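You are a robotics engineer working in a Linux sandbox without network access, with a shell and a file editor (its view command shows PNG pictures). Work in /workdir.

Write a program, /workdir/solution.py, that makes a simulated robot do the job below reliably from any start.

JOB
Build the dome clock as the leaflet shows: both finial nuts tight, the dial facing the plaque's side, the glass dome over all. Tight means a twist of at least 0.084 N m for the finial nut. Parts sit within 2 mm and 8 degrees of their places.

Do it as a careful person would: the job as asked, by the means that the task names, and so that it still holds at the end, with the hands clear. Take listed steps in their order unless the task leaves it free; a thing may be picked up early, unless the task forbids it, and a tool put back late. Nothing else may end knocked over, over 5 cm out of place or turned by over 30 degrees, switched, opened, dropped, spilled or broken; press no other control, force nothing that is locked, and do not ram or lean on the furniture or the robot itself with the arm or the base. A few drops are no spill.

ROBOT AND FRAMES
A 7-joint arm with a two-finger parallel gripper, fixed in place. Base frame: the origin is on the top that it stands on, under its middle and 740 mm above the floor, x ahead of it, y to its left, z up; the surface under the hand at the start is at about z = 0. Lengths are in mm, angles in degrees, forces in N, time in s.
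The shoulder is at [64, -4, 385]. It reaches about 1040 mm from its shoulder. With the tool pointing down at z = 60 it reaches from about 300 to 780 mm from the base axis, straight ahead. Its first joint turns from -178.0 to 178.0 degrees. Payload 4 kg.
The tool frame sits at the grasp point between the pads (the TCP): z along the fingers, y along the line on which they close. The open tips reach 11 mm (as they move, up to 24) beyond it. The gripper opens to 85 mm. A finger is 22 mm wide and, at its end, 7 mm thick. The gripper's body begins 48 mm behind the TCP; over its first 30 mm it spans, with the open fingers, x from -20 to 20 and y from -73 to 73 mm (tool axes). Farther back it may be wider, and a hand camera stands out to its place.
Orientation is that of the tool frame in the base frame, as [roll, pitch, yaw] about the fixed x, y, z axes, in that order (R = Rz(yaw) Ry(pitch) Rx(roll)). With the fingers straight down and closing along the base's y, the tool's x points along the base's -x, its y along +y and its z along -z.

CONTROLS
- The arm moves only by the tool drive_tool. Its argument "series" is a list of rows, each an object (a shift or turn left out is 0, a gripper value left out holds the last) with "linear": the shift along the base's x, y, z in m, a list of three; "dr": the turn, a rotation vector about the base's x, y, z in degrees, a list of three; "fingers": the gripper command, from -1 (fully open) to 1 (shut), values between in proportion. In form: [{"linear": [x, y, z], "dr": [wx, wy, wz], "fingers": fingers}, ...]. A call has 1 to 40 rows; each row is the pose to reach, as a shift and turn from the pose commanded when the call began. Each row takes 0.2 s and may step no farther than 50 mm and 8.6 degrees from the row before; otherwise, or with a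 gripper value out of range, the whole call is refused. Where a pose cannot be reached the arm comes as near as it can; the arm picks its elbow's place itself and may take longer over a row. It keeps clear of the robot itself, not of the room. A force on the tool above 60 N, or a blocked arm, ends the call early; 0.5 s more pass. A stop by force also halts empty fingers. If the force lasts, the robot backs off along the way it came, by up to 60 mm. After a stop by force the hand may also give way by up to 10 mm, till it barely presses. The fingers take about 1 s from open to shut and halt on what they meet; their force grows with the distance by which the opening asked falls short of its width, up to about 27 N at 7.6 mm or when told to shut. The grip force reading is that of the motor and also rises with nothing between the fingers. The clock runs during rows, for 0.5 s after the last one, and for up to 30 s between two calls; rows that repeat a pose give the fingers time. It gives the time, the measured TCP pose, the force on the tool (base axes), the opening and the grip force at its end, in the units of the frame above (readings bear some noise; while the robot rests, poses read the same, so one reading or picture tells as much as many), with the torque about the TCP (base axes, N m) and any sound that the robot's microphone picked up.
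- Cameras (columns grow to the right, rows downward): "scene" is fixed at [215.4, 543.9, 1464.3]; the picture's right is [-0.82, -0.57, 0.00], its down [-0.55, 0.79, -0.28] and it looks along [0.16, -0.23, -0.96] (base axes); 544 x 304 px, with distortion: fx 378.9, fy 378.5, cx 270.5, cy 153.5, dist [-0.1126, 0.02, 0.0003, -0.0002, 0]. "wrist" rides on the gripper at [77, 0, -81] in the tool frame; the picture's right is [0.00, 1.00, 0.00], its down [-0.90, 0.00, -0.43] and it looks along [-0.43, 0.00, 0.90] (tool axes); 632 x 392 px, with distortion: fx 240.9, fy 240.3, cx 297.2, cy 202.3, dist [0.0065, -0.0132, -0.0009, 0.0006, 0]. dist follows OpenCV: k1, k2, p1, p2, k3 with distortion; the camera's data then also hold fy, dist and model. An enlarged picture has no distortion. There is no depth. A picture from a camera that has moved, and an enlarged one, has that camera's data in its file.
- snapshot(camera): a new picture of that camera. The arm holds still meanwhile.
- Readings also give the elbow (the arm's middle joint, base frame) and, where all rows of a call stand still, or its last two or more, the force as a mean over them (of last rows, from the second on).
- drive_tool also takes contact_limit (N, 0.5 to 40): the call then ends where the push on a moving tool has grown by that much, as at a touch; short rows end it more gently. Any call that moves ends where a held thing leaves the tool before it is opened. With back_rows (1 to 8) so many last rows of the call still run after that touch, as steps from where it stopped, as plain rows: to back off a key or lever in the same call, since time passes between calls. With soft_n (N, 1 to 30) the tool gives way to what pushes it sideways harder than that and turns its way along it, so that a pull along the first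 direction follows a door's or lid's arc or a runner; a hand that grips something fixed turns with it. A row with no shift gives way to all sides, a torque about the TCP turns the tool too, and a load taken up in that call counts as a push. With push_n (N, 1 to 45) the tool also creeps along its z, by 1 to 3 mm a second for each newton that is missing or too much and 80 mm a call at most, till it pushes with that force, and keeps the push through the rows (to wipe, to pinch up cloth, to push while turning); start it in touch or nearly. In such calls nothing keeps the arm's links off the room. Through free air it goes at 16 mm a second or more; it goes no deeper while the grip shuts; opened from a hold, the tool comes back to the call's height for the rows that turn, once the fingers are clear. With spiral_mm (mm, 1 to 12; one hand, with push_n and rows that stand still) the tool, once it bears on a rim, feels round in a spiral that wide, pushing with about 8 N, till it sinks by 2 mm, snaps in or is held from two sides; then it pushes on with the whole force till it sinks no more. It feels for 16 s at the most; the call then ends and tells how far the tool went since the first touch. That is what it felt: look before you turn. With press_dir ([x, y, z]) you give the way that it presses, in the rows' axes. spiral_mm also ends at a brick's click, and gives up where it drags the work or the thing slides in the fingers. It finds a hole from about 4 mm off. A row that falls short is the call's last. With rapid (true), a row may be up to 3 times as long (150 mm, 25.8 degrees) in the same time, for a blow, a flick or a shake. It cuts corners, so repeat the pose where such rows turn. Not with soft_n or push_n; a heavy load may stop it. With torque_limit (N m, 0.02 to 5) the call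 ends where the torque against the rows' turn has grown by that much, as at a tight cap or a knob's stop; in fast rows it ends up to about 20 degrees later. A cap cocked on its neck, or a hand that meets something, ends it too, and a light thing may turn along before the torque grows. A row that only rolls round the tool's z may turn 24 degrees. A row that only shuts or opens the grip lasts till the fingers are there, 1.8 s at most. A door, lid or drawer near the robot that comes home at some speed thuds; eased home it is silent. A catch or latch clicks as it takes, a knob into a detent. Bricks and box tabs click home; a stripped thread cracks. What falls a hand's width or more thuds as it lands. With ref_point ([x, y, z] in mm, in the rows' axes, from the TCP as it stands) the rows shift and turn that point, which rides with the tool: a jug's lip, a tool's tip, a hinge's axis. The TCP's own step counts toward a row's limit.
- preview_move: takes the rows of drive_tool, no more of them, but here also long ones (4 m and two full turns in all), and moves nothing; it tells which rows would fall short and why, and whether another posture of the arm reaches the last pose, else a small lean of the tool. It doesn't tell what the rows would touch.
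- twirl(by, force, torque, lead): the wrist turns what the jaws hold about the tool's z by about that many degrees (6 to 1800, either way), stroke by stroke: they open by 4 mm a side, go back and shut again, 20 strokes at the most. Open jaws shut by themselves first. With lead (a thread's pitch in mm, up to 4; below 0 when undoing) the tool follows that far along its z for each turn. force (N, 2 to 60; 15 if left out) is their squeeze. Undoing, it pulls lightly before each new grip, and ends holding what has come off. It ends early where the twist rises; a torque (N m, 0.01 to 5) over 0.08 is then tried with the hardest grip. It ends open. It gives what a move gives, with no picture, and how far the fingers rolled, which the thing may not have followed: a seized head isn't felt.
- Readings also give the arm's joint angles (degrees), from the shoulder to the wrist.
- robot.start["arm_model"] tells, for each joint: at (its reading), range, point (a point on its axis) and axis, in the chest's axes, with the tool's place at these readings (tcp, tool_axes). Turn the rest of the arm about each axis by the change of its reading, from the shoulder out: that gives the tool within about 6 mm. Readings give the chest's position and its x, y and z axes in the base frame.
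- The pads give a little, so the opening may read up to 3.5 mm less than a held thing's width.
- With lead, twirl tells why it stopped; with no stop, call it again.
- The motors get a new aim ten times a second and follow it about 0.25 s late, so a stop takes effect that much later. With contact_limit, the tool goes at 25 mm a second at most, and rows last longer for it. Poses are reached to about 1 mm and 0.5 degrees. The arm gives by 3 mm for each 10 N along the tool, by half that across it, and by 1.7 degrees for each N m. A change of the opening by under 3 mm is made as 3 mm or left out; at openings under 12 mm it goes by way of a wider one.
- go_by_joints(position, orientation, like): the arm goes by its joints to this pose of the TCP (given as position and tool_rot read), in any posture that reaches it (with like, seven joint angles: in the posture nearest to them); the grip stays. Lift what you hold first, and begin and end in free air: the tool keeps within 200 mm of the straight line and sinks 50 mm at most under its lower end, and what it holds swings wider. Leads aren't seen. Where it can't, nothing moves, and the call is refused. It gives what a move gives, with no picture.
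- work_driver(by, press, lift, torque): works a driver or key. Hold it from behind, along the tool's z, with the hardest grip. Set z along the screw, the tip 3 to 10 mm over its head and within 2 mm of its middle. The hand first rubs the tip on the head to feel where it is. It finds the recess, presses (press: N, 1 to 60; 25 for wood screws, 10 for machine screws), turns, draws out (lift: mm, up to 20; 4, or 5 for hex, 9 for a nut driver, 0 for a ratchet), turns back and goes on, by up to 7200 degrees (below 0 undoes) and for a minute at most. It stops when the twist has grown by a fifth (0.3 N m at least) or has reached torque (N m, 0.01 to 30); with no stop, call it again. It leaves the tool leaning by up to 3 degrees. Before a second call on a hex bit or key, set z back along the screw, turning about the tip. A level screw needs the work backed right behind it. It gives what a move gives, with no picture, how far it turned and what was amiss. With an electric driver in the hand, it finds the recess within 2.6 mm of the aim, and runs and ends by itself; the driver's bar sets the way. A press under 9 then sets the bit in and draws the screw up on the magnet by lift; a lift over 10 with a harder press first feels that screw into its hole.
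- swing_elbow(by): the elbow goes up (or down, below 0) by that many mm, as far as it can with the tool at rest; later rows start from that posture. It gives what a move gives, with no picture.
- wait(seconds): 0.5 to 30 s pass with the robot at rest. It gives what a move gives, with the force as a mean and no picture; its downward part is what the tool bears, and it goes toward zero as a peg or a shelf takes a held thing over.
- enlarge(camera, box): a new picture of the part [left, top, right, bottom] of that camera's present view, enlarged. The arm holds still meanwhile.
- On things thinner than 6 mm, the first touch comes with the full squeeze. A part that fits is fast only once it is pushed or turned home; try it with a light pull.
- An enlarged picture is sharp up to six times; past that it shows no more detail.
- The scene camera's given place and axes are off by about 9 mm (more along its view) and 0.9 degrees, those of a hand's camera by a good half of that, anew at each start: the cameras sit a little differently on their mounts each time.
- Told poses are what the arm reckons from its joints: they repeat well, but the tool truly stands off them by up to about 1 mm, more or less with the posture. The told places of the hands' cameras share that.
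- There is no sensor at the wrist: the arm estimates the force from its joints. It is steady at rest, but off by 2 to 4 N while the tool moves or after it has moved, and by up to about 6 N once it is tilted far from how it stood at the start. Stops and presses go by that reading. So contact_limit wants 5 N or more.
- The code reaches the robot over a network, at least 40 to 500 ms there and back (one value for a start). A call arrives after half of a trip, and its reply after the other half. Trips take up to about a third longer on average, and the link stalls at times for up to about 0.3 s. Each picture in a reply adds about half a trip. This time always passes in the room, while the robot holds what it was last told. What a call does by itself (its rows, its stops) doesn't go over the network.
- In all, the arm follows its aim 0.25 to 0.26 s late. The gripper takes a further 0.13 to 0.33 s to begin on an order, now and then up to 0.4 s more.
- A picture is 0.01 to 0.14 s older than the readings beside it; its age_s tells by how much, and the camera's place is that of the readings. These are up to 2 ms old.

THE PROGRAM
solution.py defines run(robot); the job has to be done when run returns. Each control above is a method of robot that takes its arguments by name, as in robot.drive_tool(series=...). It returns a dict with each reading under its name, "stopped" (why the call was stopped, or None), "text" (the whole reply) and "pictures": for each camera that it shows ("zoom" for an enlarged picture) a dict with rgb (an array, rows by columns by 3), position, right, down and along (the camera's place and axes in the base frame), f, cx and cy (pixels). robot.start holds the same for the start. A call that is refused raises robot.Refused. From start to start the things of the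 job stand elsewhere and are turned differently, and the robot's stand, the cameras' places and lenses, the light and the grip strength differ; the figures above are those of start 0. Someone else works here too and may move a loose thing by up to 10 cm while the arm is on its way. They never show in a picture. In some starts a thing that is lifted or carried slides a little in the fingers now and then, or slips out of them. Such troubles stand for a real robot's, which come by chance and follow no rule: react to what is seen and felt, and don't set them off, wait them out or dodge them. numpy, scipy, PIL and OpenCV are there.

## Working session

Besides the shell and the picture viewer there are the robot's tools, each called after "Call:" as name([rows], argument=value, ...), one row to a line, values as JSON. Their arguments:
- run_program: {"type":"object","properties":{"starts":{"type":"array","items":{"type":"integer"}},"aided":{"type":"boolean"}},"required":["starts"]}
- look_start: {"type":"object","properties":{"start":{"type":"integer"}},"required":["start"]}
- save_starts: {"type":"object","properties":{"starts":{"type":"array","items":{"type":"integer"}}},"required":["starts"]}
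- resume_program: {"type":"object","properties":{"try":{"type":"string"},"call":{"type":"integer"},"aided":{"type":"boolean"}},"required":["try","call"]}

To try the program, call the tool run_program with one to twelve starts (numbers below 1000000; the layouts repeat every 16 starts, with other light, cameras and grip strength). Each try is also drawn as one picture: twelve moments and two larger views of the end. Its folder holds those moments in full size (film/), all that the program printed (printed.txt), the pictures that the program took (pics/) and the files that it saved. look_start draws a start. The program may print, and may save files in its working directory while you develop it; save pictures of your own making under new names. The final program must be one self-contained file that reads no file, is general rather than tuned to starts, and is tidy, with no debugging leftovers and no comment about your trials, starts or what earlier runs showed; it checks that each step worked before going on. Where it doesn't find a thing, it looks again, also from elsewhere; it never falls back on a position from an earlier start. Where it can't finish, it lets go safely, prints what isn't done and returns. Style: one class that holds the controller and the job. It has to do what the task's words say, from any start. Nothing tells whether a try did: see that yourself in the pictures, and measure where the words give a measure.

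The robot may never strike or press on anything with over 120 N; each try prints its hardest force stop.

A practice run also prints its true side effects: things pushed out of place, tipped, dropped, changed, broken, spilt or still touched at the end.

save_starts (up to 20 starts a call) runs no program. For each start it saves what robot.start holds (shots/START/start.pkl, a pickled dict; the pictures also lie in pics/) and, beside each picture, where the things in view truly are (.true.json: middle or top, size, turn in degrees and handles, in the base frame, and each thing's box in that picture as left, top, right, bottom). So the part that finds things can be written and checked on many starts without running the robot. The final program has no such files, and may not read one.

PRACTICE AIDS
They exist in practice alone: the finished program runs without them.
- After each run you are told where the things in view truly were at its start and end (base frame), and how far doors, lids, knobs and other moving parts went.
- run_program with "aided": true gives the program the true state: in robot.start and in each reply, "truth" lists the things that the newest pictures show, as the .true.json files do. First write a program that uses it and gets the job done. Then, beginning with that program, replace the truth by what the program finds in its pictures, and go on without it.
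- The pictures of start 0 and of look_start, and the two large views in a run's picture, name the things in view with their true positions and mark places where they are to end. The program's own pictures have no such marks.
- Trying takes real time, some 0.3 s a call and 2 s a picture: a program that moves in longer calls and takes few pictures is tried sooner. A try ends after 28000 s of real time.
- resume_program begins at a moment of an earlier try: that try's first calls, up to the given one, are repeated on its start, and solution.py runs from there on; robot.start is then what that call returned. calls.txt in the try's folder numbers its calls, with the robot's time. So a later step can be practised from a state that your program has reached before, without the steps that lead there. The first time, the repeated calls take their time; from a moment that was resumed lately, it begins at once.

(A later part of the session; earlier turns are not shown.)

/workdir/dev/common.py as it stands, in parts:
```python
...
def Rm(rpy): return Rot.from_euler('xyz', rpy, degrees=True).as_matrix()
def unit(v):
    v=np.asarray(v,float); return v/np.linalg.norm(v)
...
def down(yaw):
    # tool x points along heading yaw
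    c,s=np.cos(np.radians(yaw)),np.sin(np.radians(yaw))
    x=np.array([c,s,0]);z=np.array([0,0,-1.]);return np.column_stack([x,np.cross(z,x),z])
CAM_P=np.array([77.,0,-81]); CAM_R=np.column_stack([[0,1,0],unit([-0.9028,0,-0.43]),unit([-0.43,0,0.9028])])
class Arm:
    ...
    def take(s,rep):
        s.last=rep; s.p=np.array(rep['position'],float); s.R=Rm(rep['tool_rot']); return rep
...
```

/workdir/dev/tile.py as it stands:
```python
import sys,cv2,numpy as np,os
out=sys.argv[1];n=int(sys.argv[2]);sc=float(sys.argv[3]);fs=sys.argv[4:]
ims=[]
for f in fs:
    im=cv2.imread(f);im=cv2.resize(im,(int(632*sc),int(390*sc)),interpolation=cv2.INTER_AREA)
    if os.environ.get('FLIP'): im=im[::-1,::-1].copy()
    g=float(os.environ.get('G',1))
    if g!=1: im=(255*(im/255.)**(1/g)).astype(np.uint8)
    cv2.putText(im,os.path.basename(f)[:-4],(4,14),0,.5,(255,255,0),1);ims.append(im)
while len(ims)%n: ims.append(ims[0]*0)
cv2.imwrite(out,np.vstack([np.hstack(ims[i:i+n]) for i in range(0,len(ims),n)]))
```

Call:
run_program(starts=[8], aided=true)

```text
start 8: the program ran to its end; ended at 99 s after 75 calls; force stops 0; side effects: none; picture: runs/007_start8/film.png
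truly, at the start (base frame, mm): dome clock base middle [368.0, 58.0, 50.0], turned 134.0 degrees; guard cup middle [435.0, -56.0, 7.0], turned 99.0 degrees; pendulum carrier middle [689.0, 220.0, 27.0], turned 68.0 degrees; pendulum ball middle [605.0, 136.0, 17.0], turned -143.0 degrees; pendulum ball middle [482.0, -3.0, 8.0], turned 17.0 degrees; pendulum ball middle [501.0, 209.0, 17.0], turned 14.0 degrees; pendulum ball middle [723.0, 122.0, 8.0], turned -165.0 degrees; column plinth middle [346.0, 223.0, 5.0], turned 122.0 degrees; fluted column middle [668.0, 131.0, 37.0], turned -135.0 degrees; column plinth middle [738.0, 53.0, 5.0], turned -127.0 degrees; fluted column middle [615.0, 78.0, 37.0], turned -135.0 degrees; clock platform middle [286.0, -88.0, 25.0], turned -135.0 degrees; dome clock movement middle [395.0, -230.0, 27.0], turned 56.0 degrees; dial crest middle [298.0, -162.0, 27.0], turned -135.0 degrees; glass dome middle [141.0, -224.0, 89.0], turned 119.0 degrees; finial nut middle [299.0, 129.0, 7.0], turned -80.0 degrees
truly, at the end (base frame, mm): dome clock base middle [368.0, 58.0, 50.0], turned 134.0 degrees; guard cup middle [435.0, -56.0, 7.0], turned 99.0 degrees; pendulum carrier middle [689.0, 220.0, 27.0], turned 68.0 degrees; pendulum ball middle [605.0, 136.0, 17.0], turned -143.0 degrees; pendulum ball middle [482.0, -3.0, 8.0], turned 17.0 degrees; pendulum ball middle [501.0, 209.0, 17.0], turned 14.0 degrees; pendulum ball middle [723.0, 122.0, 8.0], turned -165.0 degrees; column plinth middle [346.0, 223.0, 5.0], turned 122.0 degrees; fluted column middle [668.0, 131.0, 37.0], turned -135.0 degrees; column plinth middle [738.0, 53.0, 5.0], turned -127.0 degrees; fluted column middle [615.0, 78.0, 37.0], turned -135.0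 degrees; clock platform middle [286.0, -88.0, 25.0], turned -135.0 degrees; dome clock movement middle [395.0, -230.0, 27.0], turned 56.0 degrees; dial crest middle [298.0, -162.0, 27.0], turned -135.0 degrees; glass dome middle [141.0, -224.0, 89.0], turned 119.0 degrees; finial nut middle [299.0, 129.0, 7.0], turned -80.0 degrees
0, 17.0], 'size': [16.0, 16.0, 16.0], 'yaw': 14.0, 'tilt': 0, 'foot_top_z': [9.0, 25.0]}, {'name': 'pendulum ball', 'centre': [723.0, 122.0, 8.0], 'size': [16.0, 16.0, 16.0], 'yaw': -165.0, 'tilt': 0, 'foot_top_z': [0.0, 16.0]}, {'name': 'column plinth', 'centre': [346.0, 223.0, 5.0], 'size': [16.0, 16.0, 10.0], 'yaw': 122.0, 'tilt': 0, 'foot_top_z': [0.0, 10.0]}, {'name': 'fluted column', 'centre': [668.0, 131.0, 37.0], 'size': [11.0, 12.0, 56.0], 'yaw': -135.0, 'tilt': 0, 'foot_top_z': [9.0, 65.0]}, {'name': 'column plinth', 'centre': [738.0, 53.0, 5.0], 'size': [16.0, 16.0, 10.0], 'yaw': -127.0, 'tilt': 0, 'foot_top_z': [0.0, 10.0]}, {'name': 'fluted column', 'centre': [615.0, 78.0, 37.0], 'size': [11.0, 12.0, 56.0], 'yaw': -135.0, 'tilt': 0, 'foot_top_z': [9.0, 65.0]}, {'name': 'clock platform', 'centre': [286.0, -88.0, 25.0], 'size': [94.0, 26.0, 12.0], 'yaw': -135.0, 'tilt': 0, 'foot_top_z': [19.0, 31.0]}, {'name': 'dome clock movement', 'centre': [395.0, -230.0, 27.0], 'size': [52.0, 29.0, 54.0], 'yaw': 56.0, 'tilt': 0, 'foot_top_z': [0.0, 54.0]}, {'name': 'dial crest', 'centre': [298.0, -162.0, 27.0], 'size': [38.0, 4.0, 26.0], 'yaw': -135.0, 'tilt': 0, 'foot_top_z': [14.0, 40.0]}, {'name': 'glass dome', 'centre': [141.0, -224.0, 89.0], 'size': [104.0, 106.0, 178.0], 'yaw': 119.0, 'tilt': 0, 'foot_top_z': [0.0, 178.0]}, {'name': 'finial nut', 'centre': [299.0, 129.0, 7.0], 'size': [13.0, 14.0, 25.0], 'yaw': -80.0, 'tilt': 90, 'foot_top_z':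 [0.0, 13.0]}], 'pictures': {}} 0.29382944107055664
clock: 95.5
position: [499.8, 250.5, 330.5]
tool_rot: [-179.8, -0.1, -179.8]
contact_force: [-0.6, 1.4, 1.1]
wrist_torque: [-0.32, 0.04, 0.0]
finger_gap: 85.1
gripper_force: 0.1
joint angles: [17.6, 31.9, -19.9, 79.4, 11.1, 70.7, 141.7]
elbow: [272.0, 61.0, 743.1]
chest position: [-0.1, 0.2, 384.8]
chest axes: [[1.0, 0.0, 0.0], [0.0, 1.0, 0.0], [0.0, 0.0, 1.0]]
clock: 96.7
position: [500.0, 250.4, 330.1]
tool_rot: [-179.8, 0.0, -179.8]
contact_force: [0.5, 1.0, 0.2]
wrist_torque: [-0.3, 0.21, 0.04]
finger_gap: 85.1
gripper_force: 0.0
joint angles: [21.0, 31.2, -14.2, 79.7, 7.9, 70.2, 144.3]
elbow: [264.0, 72.0, 746.0]
chest position: [-0.1, 0.2, 384.8]
chest axes: [[1.0, 0.0, 0.0], [0.0, 1.0, 0.0], [0.0, 0.0, 1.0]]
after None [499.7, 250.1, 310.3] [-179.8, -0.1, -179.9] [20.9, 32.3, -14.3, 81.7, 8.3, 67.3, 143.8] [0.0, 1.9, 1.8] 97.8 52.6
after None [500.0, 250.1, 290.1] [-179.8, 0.0, -179.9] [20.9, 33.4, -14.3, 83.7, 8.8, 64.1, 143.4] [0.3, 0.4, -0.8] 98.8 53.0
```

```bash
cd /workdir; R=runs/007_start8; cut -c1-420 $R/printed.txt | head -75 | grep -v '^[0-9.]*$' ; grep '^[0-9.]*$' $R/printed.txt | head -3;  G=1.5 python3 dev/tile.py pics/t.png 3 1 $R/f*[0-9].png;  G=1.6 python3 dev/tile.py pics/t2.png 2 1.3 $R/g*.png
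```

```text
a [ 0.4 -0.8  0.9] [420.4, 379.2, 150.9] [180.0, 0.1, -179.9] [39.8, 46.1, -11.0, 89.0, 11.1, 46.0, 124.9] [0.5, 1.2, 1.3] 2.5 1.0
w [ 0.4 -0.8  0.8] [420.4, 379.2, 150.8] [180.0, 0.1, -179.9] [39.8, 46.1, -11.0, 89.0, 11.1, 46.0, 124.9] [0.5, 1.1, 1.3] 4.3 1.7
w [ 0.4 -0.8  0.8] [420.4, 379.2, 150.8] [180.0, 0.1, -179.9] [39.8, 46.1, -11.0, 89.0, 11.1, 46.0, 124.9] [0.5, 1.1, 1.3] 6.1 2.4
c [-0.3  0.7 -0.4] [419.7, 380.7, 149.6] [180.0, 0.1, -179.9] [40.0, 46.2, -11.0, 88.9, 11.1, 45.9, 124.7] [0.1, 1.4, 2.1] 7.9 3.2
c [ 0.  -0.3  0. ] [420.0, 379.7, 150.0] [179.8, -0.3, 179.6] [39.5, 46.2, -11.2, 88.8, 10.8, 46.1, 124.8] [0.9, 0.6, 1.2] 8.9 3.6
c [ 0.  -0.1 -0.3] [420.0, 379.9, 149.7] [-179.9, 0.2, -179.7] [40.0, 46.2, -10.9, 89.0, 11.3, 45.8, 124.7] [0.7, 1.3, 2.6] 9.9 4.1
s [ 0.   0.  -0.2] [420.0, 380.0, 149.8] [-180.0, 0.2, -179.7] [40.0, 46.2, -11.0, 89.0, 11.3, 45.8, 124.7] [0.7, 1.4, 2.7] 10.9 4.5
s [ 0.   0.  -0.2] [420.0, 380.0, 149.8] [-180.0, 0.2, -179.7] [40.0, 46.2, -11.0, 89.0, 11.3, 45.8, 124.7] [0.6, 1.3, 2.6] 12.0 5.0
s [ 0.   0.  -0.2] [420.0, 380.0, 149.8] [-180.0, 0.2, -179.7] [40.0, 46.2, -11.0, 89.0, 11.3, 45.8, 124.7] [0.7, 1.4, 2.6] 13.0 5.5
s [ 0.   0.  -0.2] [420.0, 380.0, 149.8] [-180.0, 0.2, -179.7] [40.0, 46.2, -11.0, 89.0, 11.3, 45.8, 124.7] [0.7, 1.5, 2.5] 14.0 5.9
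s [ 1.1 -0.3 -0.4] [421.1, 379.7, 149.6] [-180.0, 0.2, -179.8] [39.9, 46.2, -11.0, 88.9, 11.3, 45.8, 124.8] [0.2, 1.1, 1.5] 15.1 6.4
s [ 0.9 -0.3 -0.5] [420.9, 379.7, 149.5] [-180.0, 0.2, -179.7] [39.9, 46.2, -11.0, 88.9, 11.3, 45.8, 124.8] [0.2, 1.1, 1.7] 16.1 6.8
s [ 1.  -0.2 -0.4] [421.0, 379.8, 149.6] [-180.0, 0.2, -179.7] [39.9, 46.2, -11.0, 88.9, 11.3, 45.8, 124.8] [0.2, 1.1, 1.6] 17.1 7.2
s [ 1.  -0.2 -0.5] [421.0, 379.8, 149.5] [-180.0, 0.2, -179.7] [39.9, 46.2, -11.0, 88.9, 11.3, 45.8, 124.8] [0.1, 1.1, 1.6] 18.1 7.8
s [ 1.  -0.2 -0.5] [421.0, 379.8, 149.5] [-180.0, 0.2, -179.7] [39.9, 46.2, -11.0, 88.9, 11.3, 45.8, 124.8] [0.2, 1.2, 1.7] 19.1 8.2
s [ 0.  -0.1 -0.5] [420.0, 379.9, 149.5] [-179.9, 0.2, -179.7] [40.0, 46.2, -11.0, 89.0, 11.3, 45.8, 124.7] [0.9, 0.6, 2.0] 20.2 8.6
s [ 0.1 -0.1 -0.4] [420.1, 379.9, 149.6] [-180.0, 0.2, -179.7] [40.0, 46.2, -11.0, 89.0, 11.3, 45.8, 124.7] [0.9, 0.7, 2.0] 21.2 9.0
s [ 0.1 -0.1 -0.4] [420.1, 379.9, 149.6] [-180.0, 0.2, -179.7] [40.0, 46.2, -11.0, 89.0, 11.3, 45.8, 124.7] [0.8, 0.7, 2.0] 22.2 9.4
v [0.2 0.3 0. ] [420.2, 380.3, 150.0] [-179.8, -0.2, 179.9] [39.8, 46.4, -11.1, 88.4, 11.0, 46.6, 124.7] [0.4, -0.5, 0.9] 23.2 10.1
v [-0.5  0.9  0.3] [459.5, 380.9, 150.3] [-179.8, -0.3, -180.0] [36.9, 49.3, -11.8, 81.7, 11.4, 50.5, 128.0] [1.2, 1.4, 0.2] 24.8 11.2
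v [-0.1 -0.4 -0.2] [379.9, 379.6, 149.8] [179.8, 0.6, 179.9] [43.6, 43.3, -10.2, 95.6, 11.0, 41.6, 120.7] [0.2, 1.8, 1.2] 26.5 12.3
v [-0.2 -0.7 -0.5] [419.8, 419.3, 149.5] [-179.9, -0.2, 179.9] [43.0, 49.3, -11.1, 81.8, 10.8, 50.2, 122.7] [-0.7, 2.5, 1.7] 28.2 13.5
v [0.4 0.3 0.8] [420.4, 340.3, 150.8] [179.7, -0.1, 180.0] [35.3, 43.5, -12.4, 95.1, 12.3, 42.5, 126.6] [0.4, 0.5, 1.8] 30.0 14.7
v [-0.5  0.3 -0.8] [419.5, 380.3, 89.2] [-179.7, 0.1, -180.0] [41.1, 52.3, -9.2, 90.0, 12.1, 38.9, 123.7] [0.6, 1.8, 0.4] 31.8 15.9
v [ 0.2 -0.4  1. ] [420.2, 379.6, 211.0] [179.8, -0.1, 180.0] [38.3, 41.0, -13.4, 86.1, 10.6, 54.1, 125.3] [-0.8, 1.8, 0.2] 33.8 17.1
v [ 0.   0.3 -0.5] [420.0, 380.3, 149.5] [-179.8, -0.1, -134.5] [33.1, 48.2, -23.0, 88.3, 23.1, 48.3, 160.7] [0.5, 0.9, 2.5] 36.3 18.8
v [ 1.5 -0.3  0. ] [421.5, 379.7, 150.0] [179.7, 0.2, -90.5] [12.2, 70.2, -73.5, 87.4, 68.5, 75.2, 175.6] [0.0, 1.4, 0.5] 38.9 20.4
v [ 0.1 -0.3 -0.1] [420.1, 379.7, 149.9] [-179.9, 0.1, -84.6] [12.2, 89.8, -101.0, 87.9, 90.3, 100.9, 175.3] [1.9, 1.8, 1.7] 41.0 21.9
v [-0.6 -0.2  0. ] [419.4, 379.8, 150.0] [-179.9, 0.1, 134.9] [11.5, 83.6, -92.4, 87.5, 83.6, 92.8, 35.5] [-0.4, 2.3, 2.2] 47.0 25.0
v [ 0.4  0.3 -0.7] [420.4, 380.3, 149.3] [-179.9, -0.1, 89.8] [11.2, 82.4, -90.7, 87.5, 82.3, 90.9, -9.0] [0.6, 1.3, 0.7] 49.6 26.7
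v [0.2 0.2 0.7] [420.2, 380.2, 150.7] [179.7, -20.0, -179.7] [11.7, 89.8, -98.2, 69.0, 72.7, 100.4, 96.6] [1.1, 1.6, 0.4] 53.3 28.7
v [-0.2  0.  -0.6] [419.8, 380.0, 149.4] [-179.8, 20.0, 180.0] [16.1, 79.8, -86.3, 102.2, 98.4, 93.9, 62.2] [-0.1, 1.2, 0.4] 55.8 30.4
v [-0.4  0.1  0.8] [419.6, 380.1, 150.8] [179.7, 0.0, -179.9] [11.3, 83.9, -93.1, 87.9, 84.1, 93.1, 80.6] [-0.8, 2.1, 0.1] 57.9 31.7
85.1 0.0 59.5
64.3 0.0 61.6
42.2 0.0 63.7
21.1 0.1 65.9
8.3 0.1 67.8
0.0 21.8 69.7
g None [560.2, 420.0, 329.7] [-179.8, -0.2, 180.0] [25.8, 69.3, -90.1, 33.2, 78.3, 107.6, 119.3] [-1.1, -0.1, -0.3] 74.7 42.0
g None [559.9, 420.1, 329.6] [-179.7, 0.0, 89.7] [25.6, 68.2, -85.9, 33.3, 74.0, 106.1, 29.3] [1.1, 2.1, 1.2] 78.4 43.8
g None [560.0, 419.5, 330.3] [179.9, 0.2, 45.2] [25.7, 67.2, -82.2, 33.5, 70.9, 105.0, -14.9] [0.0, 0.6, 0.5] 81.0 45.1
g None [560.2, 420.0, 330.1] [179.9, 0.0, -0.2] [25.7, 66.8, -80.8, 33.7, 69.5, 104.4, -60.2] [0.9, 1.0, 1.1] 83.5 46.5
{'stopped': None, 'text': 'would fall short: row 1 (row 1: joint 4 at its end (1 is at the shoulder); short by 351.0 mm and 0.0 degrees; no clear posture reaches the last pose from here)', 'would fall short': 'row 1 (row 1: joint 4 at its end (1 is at the shoulder); short by 351.0 mm and 0.0 degrees; no clear posture reaches the last pose from here)', 'truth': [{'name': 'dome clock base', 'centre': [368.0, 58.0, 50.0
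clock: 95.5
position: [499.8, 250.5, 330.5]
tool_rot: [-179.8, -0.1, -179.8]
contact_force: [-0.6, 1.4, 1.1]
wrist_torque: [-0.32, 0.04, 0.0]
finger_gap: 85.1
gripper_force: 0.1
joint angles: [17.6, 31.9, -19.9, 79.4, 11.1, 70.7, 141.7]
elbow: [272.0, 61.0, 743.1]
chest position: [-0.1, 0.2, 384.8]
chest axes: [[1.0, 0.0, 0.0], [0.0, 1.0, 0.0], [0.0, 0.0, 1.0]]
clock: 96.7
position: [500.0, 250.4, 330.1]
tool_rot: [-179.8, 0.0, -179.8]
contact_force: [0.5, 1.0, 0.2]
wrist_torque: [-0.3, 0.21, 0.04]
0.544013500213623
0.5172514915466309
0.5179636478424072
```

View /workdir/pics/t.png

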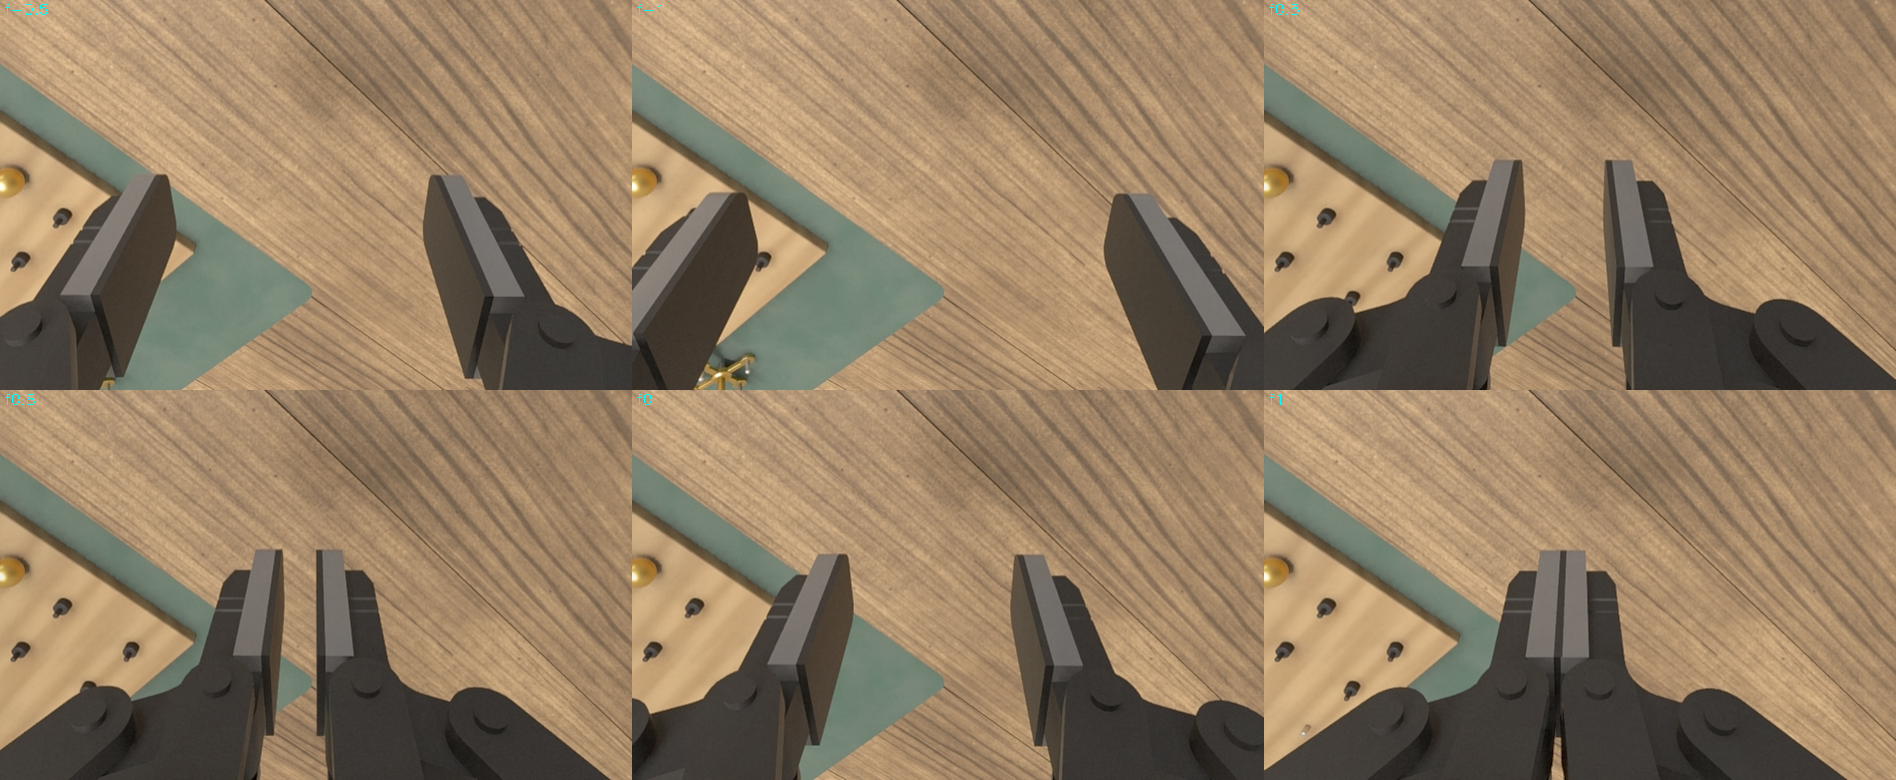

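View /workdir/pics/t2.png

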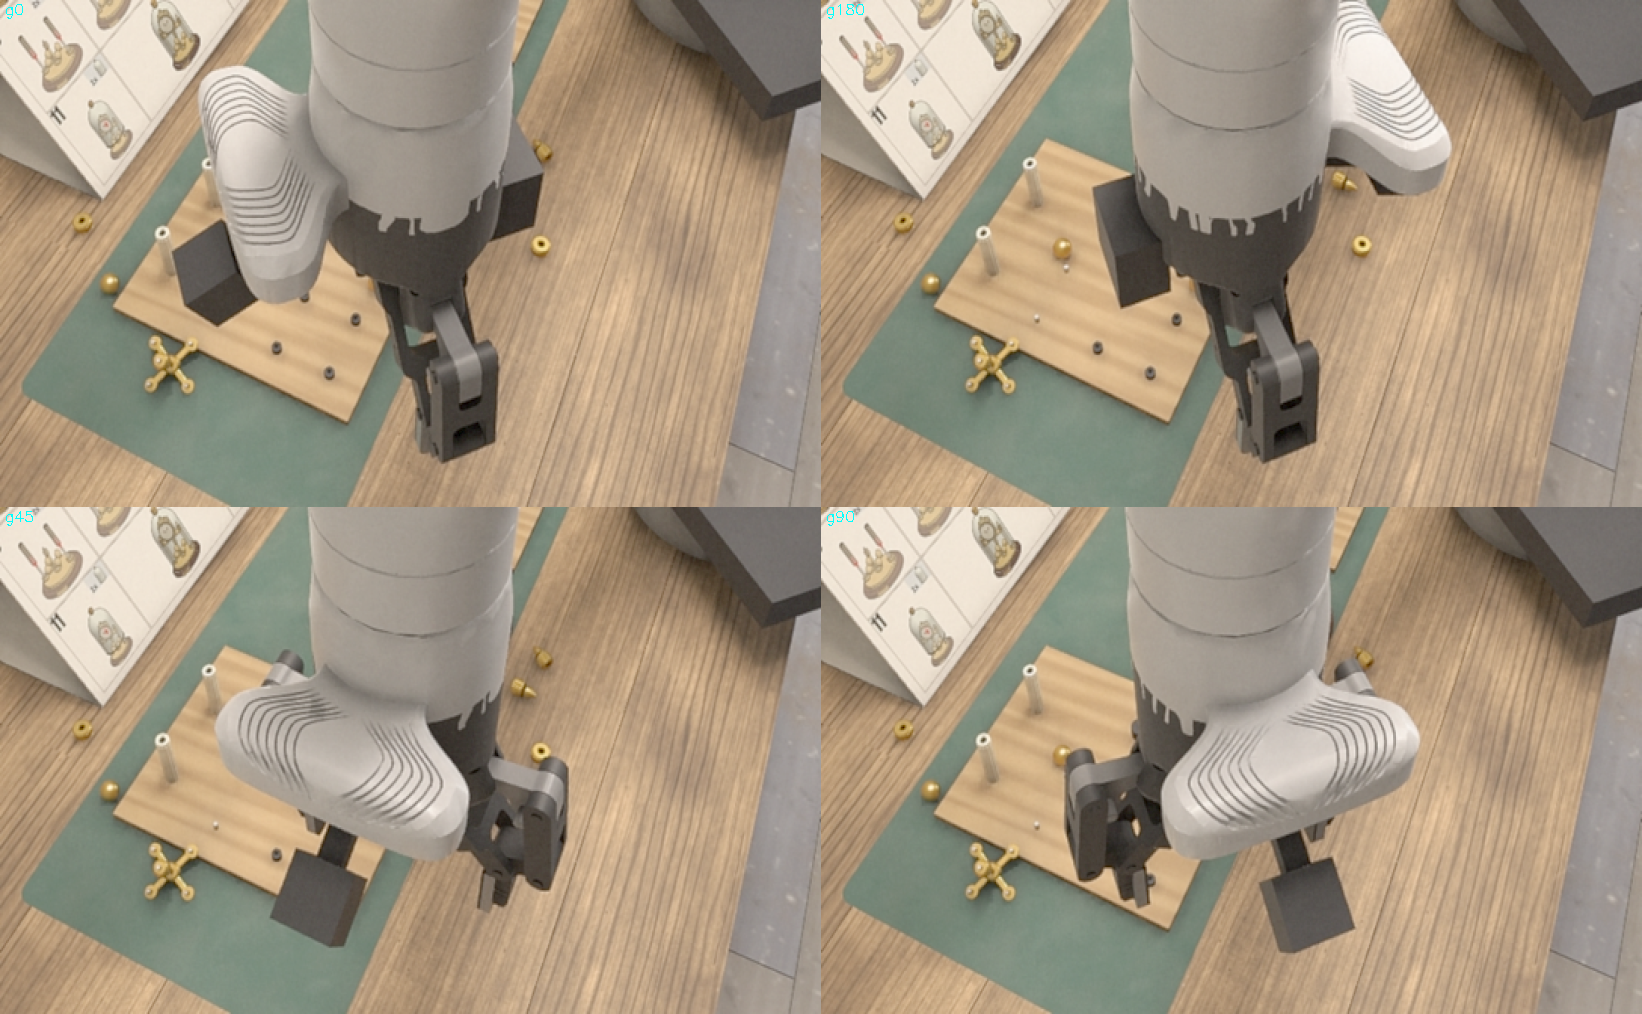

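```bash
cd /workdir; cat > dev/ba.py <<'E'
import sys,glob,json,cv2,numpy as np
from scipy.optimize import least_squares
from scipy.spatial.transform import Rotation as Rot
sys.path.insert(0,'dev')
from common import *
def load(f):
    d=json.load(open(f[:-4]+'.json'));d={k:(np.array(v) if isinstance(v,list) else v) for k,v in d.items()};d['rgb']=cv2.imread(f)[:,:,::-1].copy();return d
if __name__=='__main__':
  fs=sorted(glob.glob(sys.argv[1]));V=[load(f) for f in fs]
  for v in V:
    C=np.column_stack([v['right'],v['down'],v['along']]);R=Rm(v['tr'])
    print((R.T@(v['position']-v['tp'])).round(2),Rot.from_matrix(CAM_R.T@R.T@C).as_rotvec(degrees=True).round(3),v['f'],v['cx'],v['cy'])
  sift=cv2.SIFT_create(1500,contrastThreshold=0.01);K=[]
  for v in V:
    g=cv2.cvtColor(v['rgb'],cv2.COLOR_RGB2GRAY);k,d=sift.detectAndCompute(g,None);K.append((np.array([p.pt for p in k]),d))
  def ground(v,uv,x,e=np.zeros(6)):
    C=Rot.from_matrix(np.column_stack([v['right'],v['down'],v['along']])).as_matrix()
    o=v['position']+C@x[:3]+e[:3];C=Rot.from_rotvec(e[3:],degrees=True).as_matrix()@C@Rot.from_rotvec(x[3:6],degrees=True).as_matrix()
    r=np.column_stack([(uv[:,0]-v['cx'])/v['f'],(uv[:,1]-v['cy'])/v['f'],np.ones(len(uv))])@C.T
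    return (o+r*((x[6]-o[2])/r[:,2:3]))[:,:2]
  M=[];x0=np.zeros(7)
  for i in range(len(V)):
    for j in range(i):
      m=cv2.BFMatcher().knnMatch(K[i][1],K[j][1],k=2);m=[a for a,b in m if a.distance<.75*b.distance]
      if len(m)<15: continue
      a=K[i][0][[q.queryIdx for q in m]];b=K[j][0][[q.trainIdx for q in m]]
      ok=np.linalg.norm(ground(V[i],a,x0)-ground(V[j],b,x0),axis=1)<25
      if ok.sum()<15: continue
      H,inl=cv2.findHomography(a[ok],b[ok],cv2.RANSAC,.8);inl=inl.ravel()>0
      if inl.sum()>=15: M.append((i,j,a[ok][inl][:80],b[ok][inl][:80]))
  print(len(M),sum(len(m[2]) for m in M))
  for off in (0,0.25,-0.25,0.5):
    f=lambda x:np.concatenate([(ground(V[i],a+off,x)-ground(V[j],b+off,x)).ravel() for i,j,a,b in M])
    r=least_squares(f,x0,loss='soft_l1',f_scale=.3);print(off,r.x.round(3),np.sqrt(np.mean(r.fun**2)))
  n=len(V)
  f=lambda x:np.concatenate([(ground(V[i],a,x,x[7+6*i:13+6*i])-ground(V[j],b,x,x[7+6*j:13+6*j])).ravel()/.2 for i,j,a,b in M]+[(x[7:].reshape(-1,6)/[.2,.2,.2,.04,.04,.04]).ravel()])
  r=least_squares(f,np.r_[r.x,np.zeros(6*n)],loss='soft_l1');print(r.x[:7].round(3),np.sqrt(np.mean(r.fun**2))*.2);print(r.x[7:].reshape(-1,6).round(2))
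E
python3 dev/ba.py 'runs/007_start8/c??.png'
```

```text
[ 77.69   0.48 -81.53] [-0.062  0.052  0.011] 476.5 278.6 282.5
[ 77.12  -0.38 -80.7 ] [-0.12  -0.009  0.113] 476.5 278.6 282.5
[ 7.655e+01  5.000e-02 -8.131e+01] [ 0.136  0.007 -0.052] 476.5 278.6 282.5
[ 77.48  -0.48 -81.23] [-0.098  0.123  0.011] 476.5 278.6 282.5
[ 77.14   0.73 -81.26] [-0.057 -0.209 -0.055] 476.5 278.6 282.5
[ 77.16  -0.13 -81.54] [-0.056  0.055  0.084] 476.5 278.6 282.5
[ 76.84   0.28 -81.47] [ 0.023 -0.042 -0.033] 476.5 278.6 282.5
[ 76.93   0.39 -81.17] [ 0.023 -0.064  0.129] 476.5 278.6 282.5
[ 76.93   1.35 -81.76] [-0.063 -0.011 -0.105] 476.5 278.6 282.5
[ 76.87   0.21 -81.23] [-0.026 -0.064  0.053] 476.5 278.6 282.5
[ 76.93   0.15 -81.23] [-0.02   0.018  0.001] 476.5 278.6 282.5
[ 76.94  -0.51 -81.17] [ 0.066  0.01  -0.178] 476.5 278.6 282.5
[ 77.17   0.26 -80.46] [-0.024 -0.021  0.048] 476.5 278.6 282.5
[ 77.14   0.22 -81.61] [ 0.087  0.013 -0.026] 476.5 278.6 282.5
[ 77.     0.26 -80.7 ] [-0.054 -0.044  0.073] 476.5 278.6 282.5
105 8400
0 [ 3.139 -0.284 11.079 -0.069 -0.166 -0.174  0.383] 0.32764851148241436
0.25 [ 3.12  -0.306 11.099 -0.045 -0.189 -0.175  0.382] 0.3263364366068014
-0.25 [ 3.157 -0.263 11.058 -0.092 -0.142 -0.174  0.384] 0.32935664254814667
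0.5 [ 3.101 -0.327 11.12  -0.021 -0.211 -0.176  0.38 ] 0.32542441023820695
[ 1.445 19.6   66.286 -0.187 -0.226 -0.15  86.198] 0.5191629475110211
[[ 1.000e-01 -4.800e-01 -3.800e-01 -2.000e-02 -0.000e+00 -2.000e-02]
 [-2.305e+01 -1.700e-01 -8.000e-02 -2.000e-02  0.000e+00 -2.000e-02]
 [ 2.270e+01  1.900e-01 -2.000e-02 -1.000e-02 -0.000e+00 -2.000e-02]
 [ 1.000e-01 -2.240e+01  1.100e-01 -0.000e+00  1.000e-02 -1.000e-02]
 [-4.200e-01  2.275e+01 -7.000e-01 -1.000e-02  3.000e-02 -5.000e-02]
 [ 2.300e-01 -5.000e-02  3.472e+01 -2.000e-02 -0.000e+00 -3.000e-02]
 [-4.800e-01  2.200e-01 -3.538e+01 -1.000e-02 -2.000e-02 -3.000e-02]
 [-1.100e-01 -3.200e-01  2.500e-01 -0.000e+00  1.000e-02 -4.000e-02]
 [-1.100e-01  1.000e-02 -4.200e-01  3.000e-02 -1.000e-02  1.000e-02]
 [-2.000e-02  7.000e-02  3.000e-02  4.000e-02 -2.000e-02  3.000e-02]
 [ 9.000e-02  3.200e-01  1.000e-02  3.000e-02 -2.000e-02  5.000e-02]
 [-1.000e-01  6.000e-02  6.000e-01  4.000e-02 -3.000e-02  5.000e-02]
 [ 2.100e-01  0.000e+00  9.000e-02  1.000e-02  2.000e-02  4.000e-02]
 [ 1.000e-01 -2.000e-02  2.200e-01  2.000e-02 -1.000e-02  4.000e-02]
 [ 3.000e-02 -3.000e-02 -7.000e-02  3.000e-02 -1.000e-02  5.000e-02]]
```

```bash
cd /workdir; cat > dev/kin.py <<'E'
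class Kin:
    def __init__(s,start):
        m=start['arm_model'];c=np.array(start['chest position'])
        s.q0=np.array(m['at']);s.pt=np.array(m['point'])+c;s.ax=np.array([unit(a) for a in m['axis']])
        s.p0=np.array(m['tcp'])+c;s.R0=np.array(m['tool_axes']).T;s.lim=np.array(m['range'])
    def fk(s,q):
        R=np.eye(3);t=np.zeros(3);P=[];A=[]
        for i in range(7):
            P.append(R@s.pt[i]+t);A.append(R@s.ax[i])
            Ri=Rot.from_rotvec(s.ax[i]*(q[i]-s.q0[i]),degrees=True).as_matrix()
            t=t+R@(s.pt[i]-Ri@s.pt[i]);R=R@Ri
        return R@s.p0+t,R@s.R0,np.array(P),np.array(A)
    def ik(s,p,R,q,j3=0):
        q=np.array(q,float);q[2]=j3;fr=[0,1,3,4,5,6]
        for _ in range(60):
            pp,RR,P,A=s.fk(q);e=np.r_[p-pp,200*Rot.from_matrix(R@RR.T).as_rotvec()]
            if np.linalg.norm(e)<.01:break
            J=np.vstack([np.cross(A,pp-P).T,200*A.T])[:,fr]
            d=np.degrees(J.T@np.linalg.solve(J@J.T+25*np.eye(6),e));q[fr]+=d*min(1,20/abs(d).max())
        return q
E
cat > dev/e1.py <<'E'
def run(robot):
    a=Arm(robot);K=Kin(robot.start)
    print(K.fk(np.zeros(7)))
    P=np.array([450,330,150.]);R=down(180)
    def rp(tag,p): print(tag,(a.p-p).round(1),Rot.from_matrix(a.R@R.T).as_rotvec(degrees=True).round(2),a.last['joint angles'],a.last['contact_force'],a.last['clock'],(K.fk(a.last['joint angles'])[0]-a.p).round(1))
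    def cam(p):
        v=robot.snapshot(camera='wrist')['pictures']['wrist'];C=np.column_stack([v['right'],v['down'],v['along']])@CAM_R.T
        print('   cam',(v['position']-C@CAM_P-p).round(2),Rot.from_matrix(C@R.T).as_rotvec(degrees=True).round(2))
    for j3 in (0,30,0):
        q=K.ik(P,R,a.last['joint angles'],j3);print(q.round(1))
        a.take(robot.go_by_joints(position=list(P),orientation=[180,0,180],like=list(q)));rp('j',P)
    cmd=P.copy()
    def step(d,n=1,hold=0,**kw):
        nonlocal cmd
        d=np.array(d,float);cmd=cmd+d
        a.take(robot.drive_tool(series=[{'linear':list(d*min(1,(i+1)/n)/1000)} for i in range(n+hold)],**kw));rp(f'step {d} {n} {hold}',cmd)
    for d in ([30,0,0],[0,30,0],[-30,0,0],[0,0,-30],[0,1,0],[1,0,0],[0,-2,0]):
        step(d);cam(cmd);cam(cmd)
        for i in range(2): a.take(robot.wait(seconds=.5));rp('  w',cmd)
    for i in range(8): step([0,0,-3],1,2)
    for i in range(8): step([0.2,0,-3],1,2)
    for i in range(8): step([0,0.2,-3],1,2)
    for i in range(3):
        step([0,0,20],1,2);step([0,0,-20],1,2)
    for i in range(3):
        step([0,0,20],1,2);step([0,0,-20],10,2)
    for i in range(3):
        step([0,0,20],1,2);step([0,0,-20],10,2,contact_limit=6)
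E
cat dev/common.py dev/kin.py dev/e1.py > solution.py
```

```text
(no output)
```

Call:
run_program(starts=[8])

```text
start 8: the program ran to its end; ended at 113 s after 80 calls; force stops 0; side effects: none; picture: runs/008_start8/film.png
truly, at the start (base frame, mm): dome clock base middle [368.0, 58.0, 50.0], turned 134.0 degrees; guard cup middle [435.0, -56.0, 7.0], turned 99.0 degrees; pendulum carrier middle [689.0, 220.0, 27.0], turned 68.0 degrees; pendulum ball middle [605.0, 136.0, 17.0], turned -143.0 degrees; pendulum ball middle [482.0, -3.0, 8.0], turned 17.0 degrees; pendulum ball middle [501.0, 209.0, 17.0], turned 14.0 degrees; pendulum ball middle [723.0, 122.0, 8.0], turned -165.0 degrees; column plinth middle [346.0, 223.0, 5.0], turned 122.0 degrees; fluted column middle [668.0, 131.0, 37.0], turned -135.0 degrees; column plinth middle [738.0, 53.0, 5.0], turned -127.0 degrees; fluted column middle [615.0, 78.0, 37.0], turned -135.0 degrees; clock platform middle [286.0, -88.0, 25.0], turned -135.0 degrees; dome clock movement middle [395.0, -230.0, 27.0], turned 56.0 degrees; dial crest middle [298.0, -162.0, 27.0], turned -135.0 degrees; glass dome middle [141.0, -224.0, 89.0], turned 119.0 degrees; finial nut middle [299.0, 129.0, 7.0], turned -80.0 degrees
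truly, at the end (base frame, mm): dome clock base middle [368.0, 58.0, 50.0], turned 134.0 degrees; guard cup middle [435.0, -56.0, 7.0], turned 99.0 degrees; pendulum carrier middle [689.0, 220.0, 27.0], turned 68.0 degrees; pendulum ball middle [605.0, 136.0, 17.0], turned -143.0 degrees; pendulum ball middle [501.0, 209.0, 17.0], turned 14.0 degrees; pendulum ball middle [723.0, 122.0, 8.0], turned -165.0 degrees; column plinth middle [346.0, 223.0, 5.0], turned 122.0 degrees; fluted column middle [668.0, 131.0, 37.0], turned -135.0 degrees; column plinth middle [738.0, 53.0, 5.0], turned -127.0 degrees; fluted column middle [615.0, 78.0, 37.0], turned -135.0 degrees; clock platform middle [286.0, -88.0, 25.0], turned -135.0 degrees; dome clock movement middle [395.0, -230.0, 27.0], turned 56.0 degrees; glass dome middle [141.0, -224.0, 89.0], turned 119.0 degrees; pendulum parts board middle [576.0, 159.0, 13.0], turned -135.0 degrees
0.2  0.  -0.3] [-0.1 -0.1  0.1] [41.4, 54.8, -1.8, 88.2, 2.6, 37.1, 135.5] [0.9, 2.9, 0.3] 77.4 [-0.3 -0.3 -0.5]
step [  0.   0. -20.] 1 2 [-0.1  0.1 -0.2] [-0.1 -0.1  0.1] [41.4, 57.0, -1.9, 88.0, 3.0, 35.1, 135.2] [1.2, 1.5, 1.5] 78.8 [-0.4 -0.  -0.4]
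step [ 0.  0. 20.] 1 2 [-0.1  0.  -0.5] [-0.1 -0.1  0.1] [41.8, 54.7, -1.2, 88.2, 1.7, 37.0, 136.2] [0.4, 1.2, -0.4] 80.2 [-0.1  0.9  0.4]
step [  0.   0. -20.] 1 2 [-0.3  0.  -0.1] [-0.1 -0.1  0.1] [41.7, 56.9, -1.3, 88.0, 2.1, 35.1, 135.9] [0.9, -0.1, 2.8] 81.6 [0.4 0.1 0.2]
step [ 0.  0. 20.] 1 2 [ 0.1 -0.2 -0.3] [-0.1 -0.1  0.1] [41.5, 54.7, -1.6, 88.2, 2.4, 37.1, 135.7] [1.1, 0.0, 0.5] 83.1 [ 0.1 -0.1  0.4]
step [  0.   0. -20.] 1 2 [ 0.   0.3 -0.7] [-0.1 -0.1  0.1] [41.5, 57.1, -1.7, 87.9, 2.7, 35.1, 135.4] [2.1, 1.8, 2.6] 84.5 [-0.2 -0.1 -0.6]
step [ 0.  0. 20.] 1 2 [ 0.  -0.1 -0.2] [-0.1 -0.1  0.1] [41.9, 54.7, -1.1, 88.2, 1.6, 37.1, 136.3] [1.4, 1.5, 0.1] 85.9 [-0.7  0.8  0.1]
step [  0.   0. -20.] 10 2 [-0.1  0.2 -0.7] [-0.1 -0.1  0.1] [41.8, 57.0, -1.2, 88.0, 2.0, 35.1, 136.0] [-0.3, 1.8, -0.2] 89.1 [-0.4 -0.3 -0.1]
step [ 0.  0. 20.] 1 2 [ 0.4  0.4 -0.3] [-0.1 -0.1  0.1] [41.6, 54.8, -1.5, 88.1, 2.3, 37.1, 135.8] [0.4, 0.1, 0.6] 90.6 [-0.1 -0.2 -0.3]
step [  0.   0. -20.] 10 2 [ 0.3  0.1 -0.5] [-0.1 -0.1  0.1] [41.5, 57.0, -1.7, 87.9, 2.6, 35.1, 135.5] [0.3, 1.0, 2.9] 93.8 [-0.2  0.8  0.2]
step [ 0.  0. 20.] 1 2 [ 0.  -0.1 -0.7] [-0.1 -0.1  0.1] [41.3, 54.8, -2.0, 88.2, 2.9, 37.1, 135.3] [-1.0, 3.1, -0.4] 95.2 [-0.5 -0.2 -0. ]
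step [  0.   0. -20.] 10 2 [-0.2  0.2 -0.5] [-0.1 -0.1  0.1] [41.9, 57.0, -1.1, 88.0, 1.8, 35.1, 136.1] [0.5, 1.7, 1.7] 98.4 [-0.6  0.1 -0.3]
step [ 0.  0. 20.] 1 2 [ 0.2  0.2 -0.3] [-0.1 -0.1  0.1] [41.7, 54.8, -1.4, 88.1, 2.1, 37.1, 135.9] [-0.4, 0.4, 1.8] 99.9 [-0.3  0.4 -0.3]
step [  0.   0. -20.] 10 2 [ 0.   0.1 -0.4] [-0.1 -0.1  0.1] [41.6, 57.0, -1.5, 88.0, 2.5, 35.1, 135.6] [-0.1, 0.9, 0.7] 103.1 [-0.2 -0.5 -0.3]
step [ 0.  0. 20.] 1 2 [0.2 0.1 0. ] [-0.1 -0.1  0.1] [41.4, 54.8, -1.9, 88.1, 2.7, 37.2, 135.4] [0.3, 0.9, 1.7] 104.5 [-0.8  0.3 -0.4]
step [  0.   0. -20.] 10 2 [ 0.3 -0.1 -0.5] [-0.1 -0.1  0.1] [41.9, 57.0, -0.9, 87.9, 1.6, 35.1, 136.3] [0.4, 0.7, -0.1] 107.7 [ 0.5  0.  -0.1]
step [ 0.  0. 20.] 1 2 [ 0.  -0.1 -0.4] [-0.1 -0.1  0.1] [41.8, 54.7, -1.2, 88.2, 1.9, 37.1, 136.1] [2.2, 1.6, 0.3] 109.2 [-0.1  0.2  0.3]
step [  0.   0. -20.] 10 2 [-0.1  0.1 -0.7] [-0.1 -0.1  0.1] [41.7, 57.0, -1.4, 88.0, 2.2, 35.1, 135.8] [0.8, 0.1, 1.9] 112.4 [-0.7  0.1 -0.1]
```

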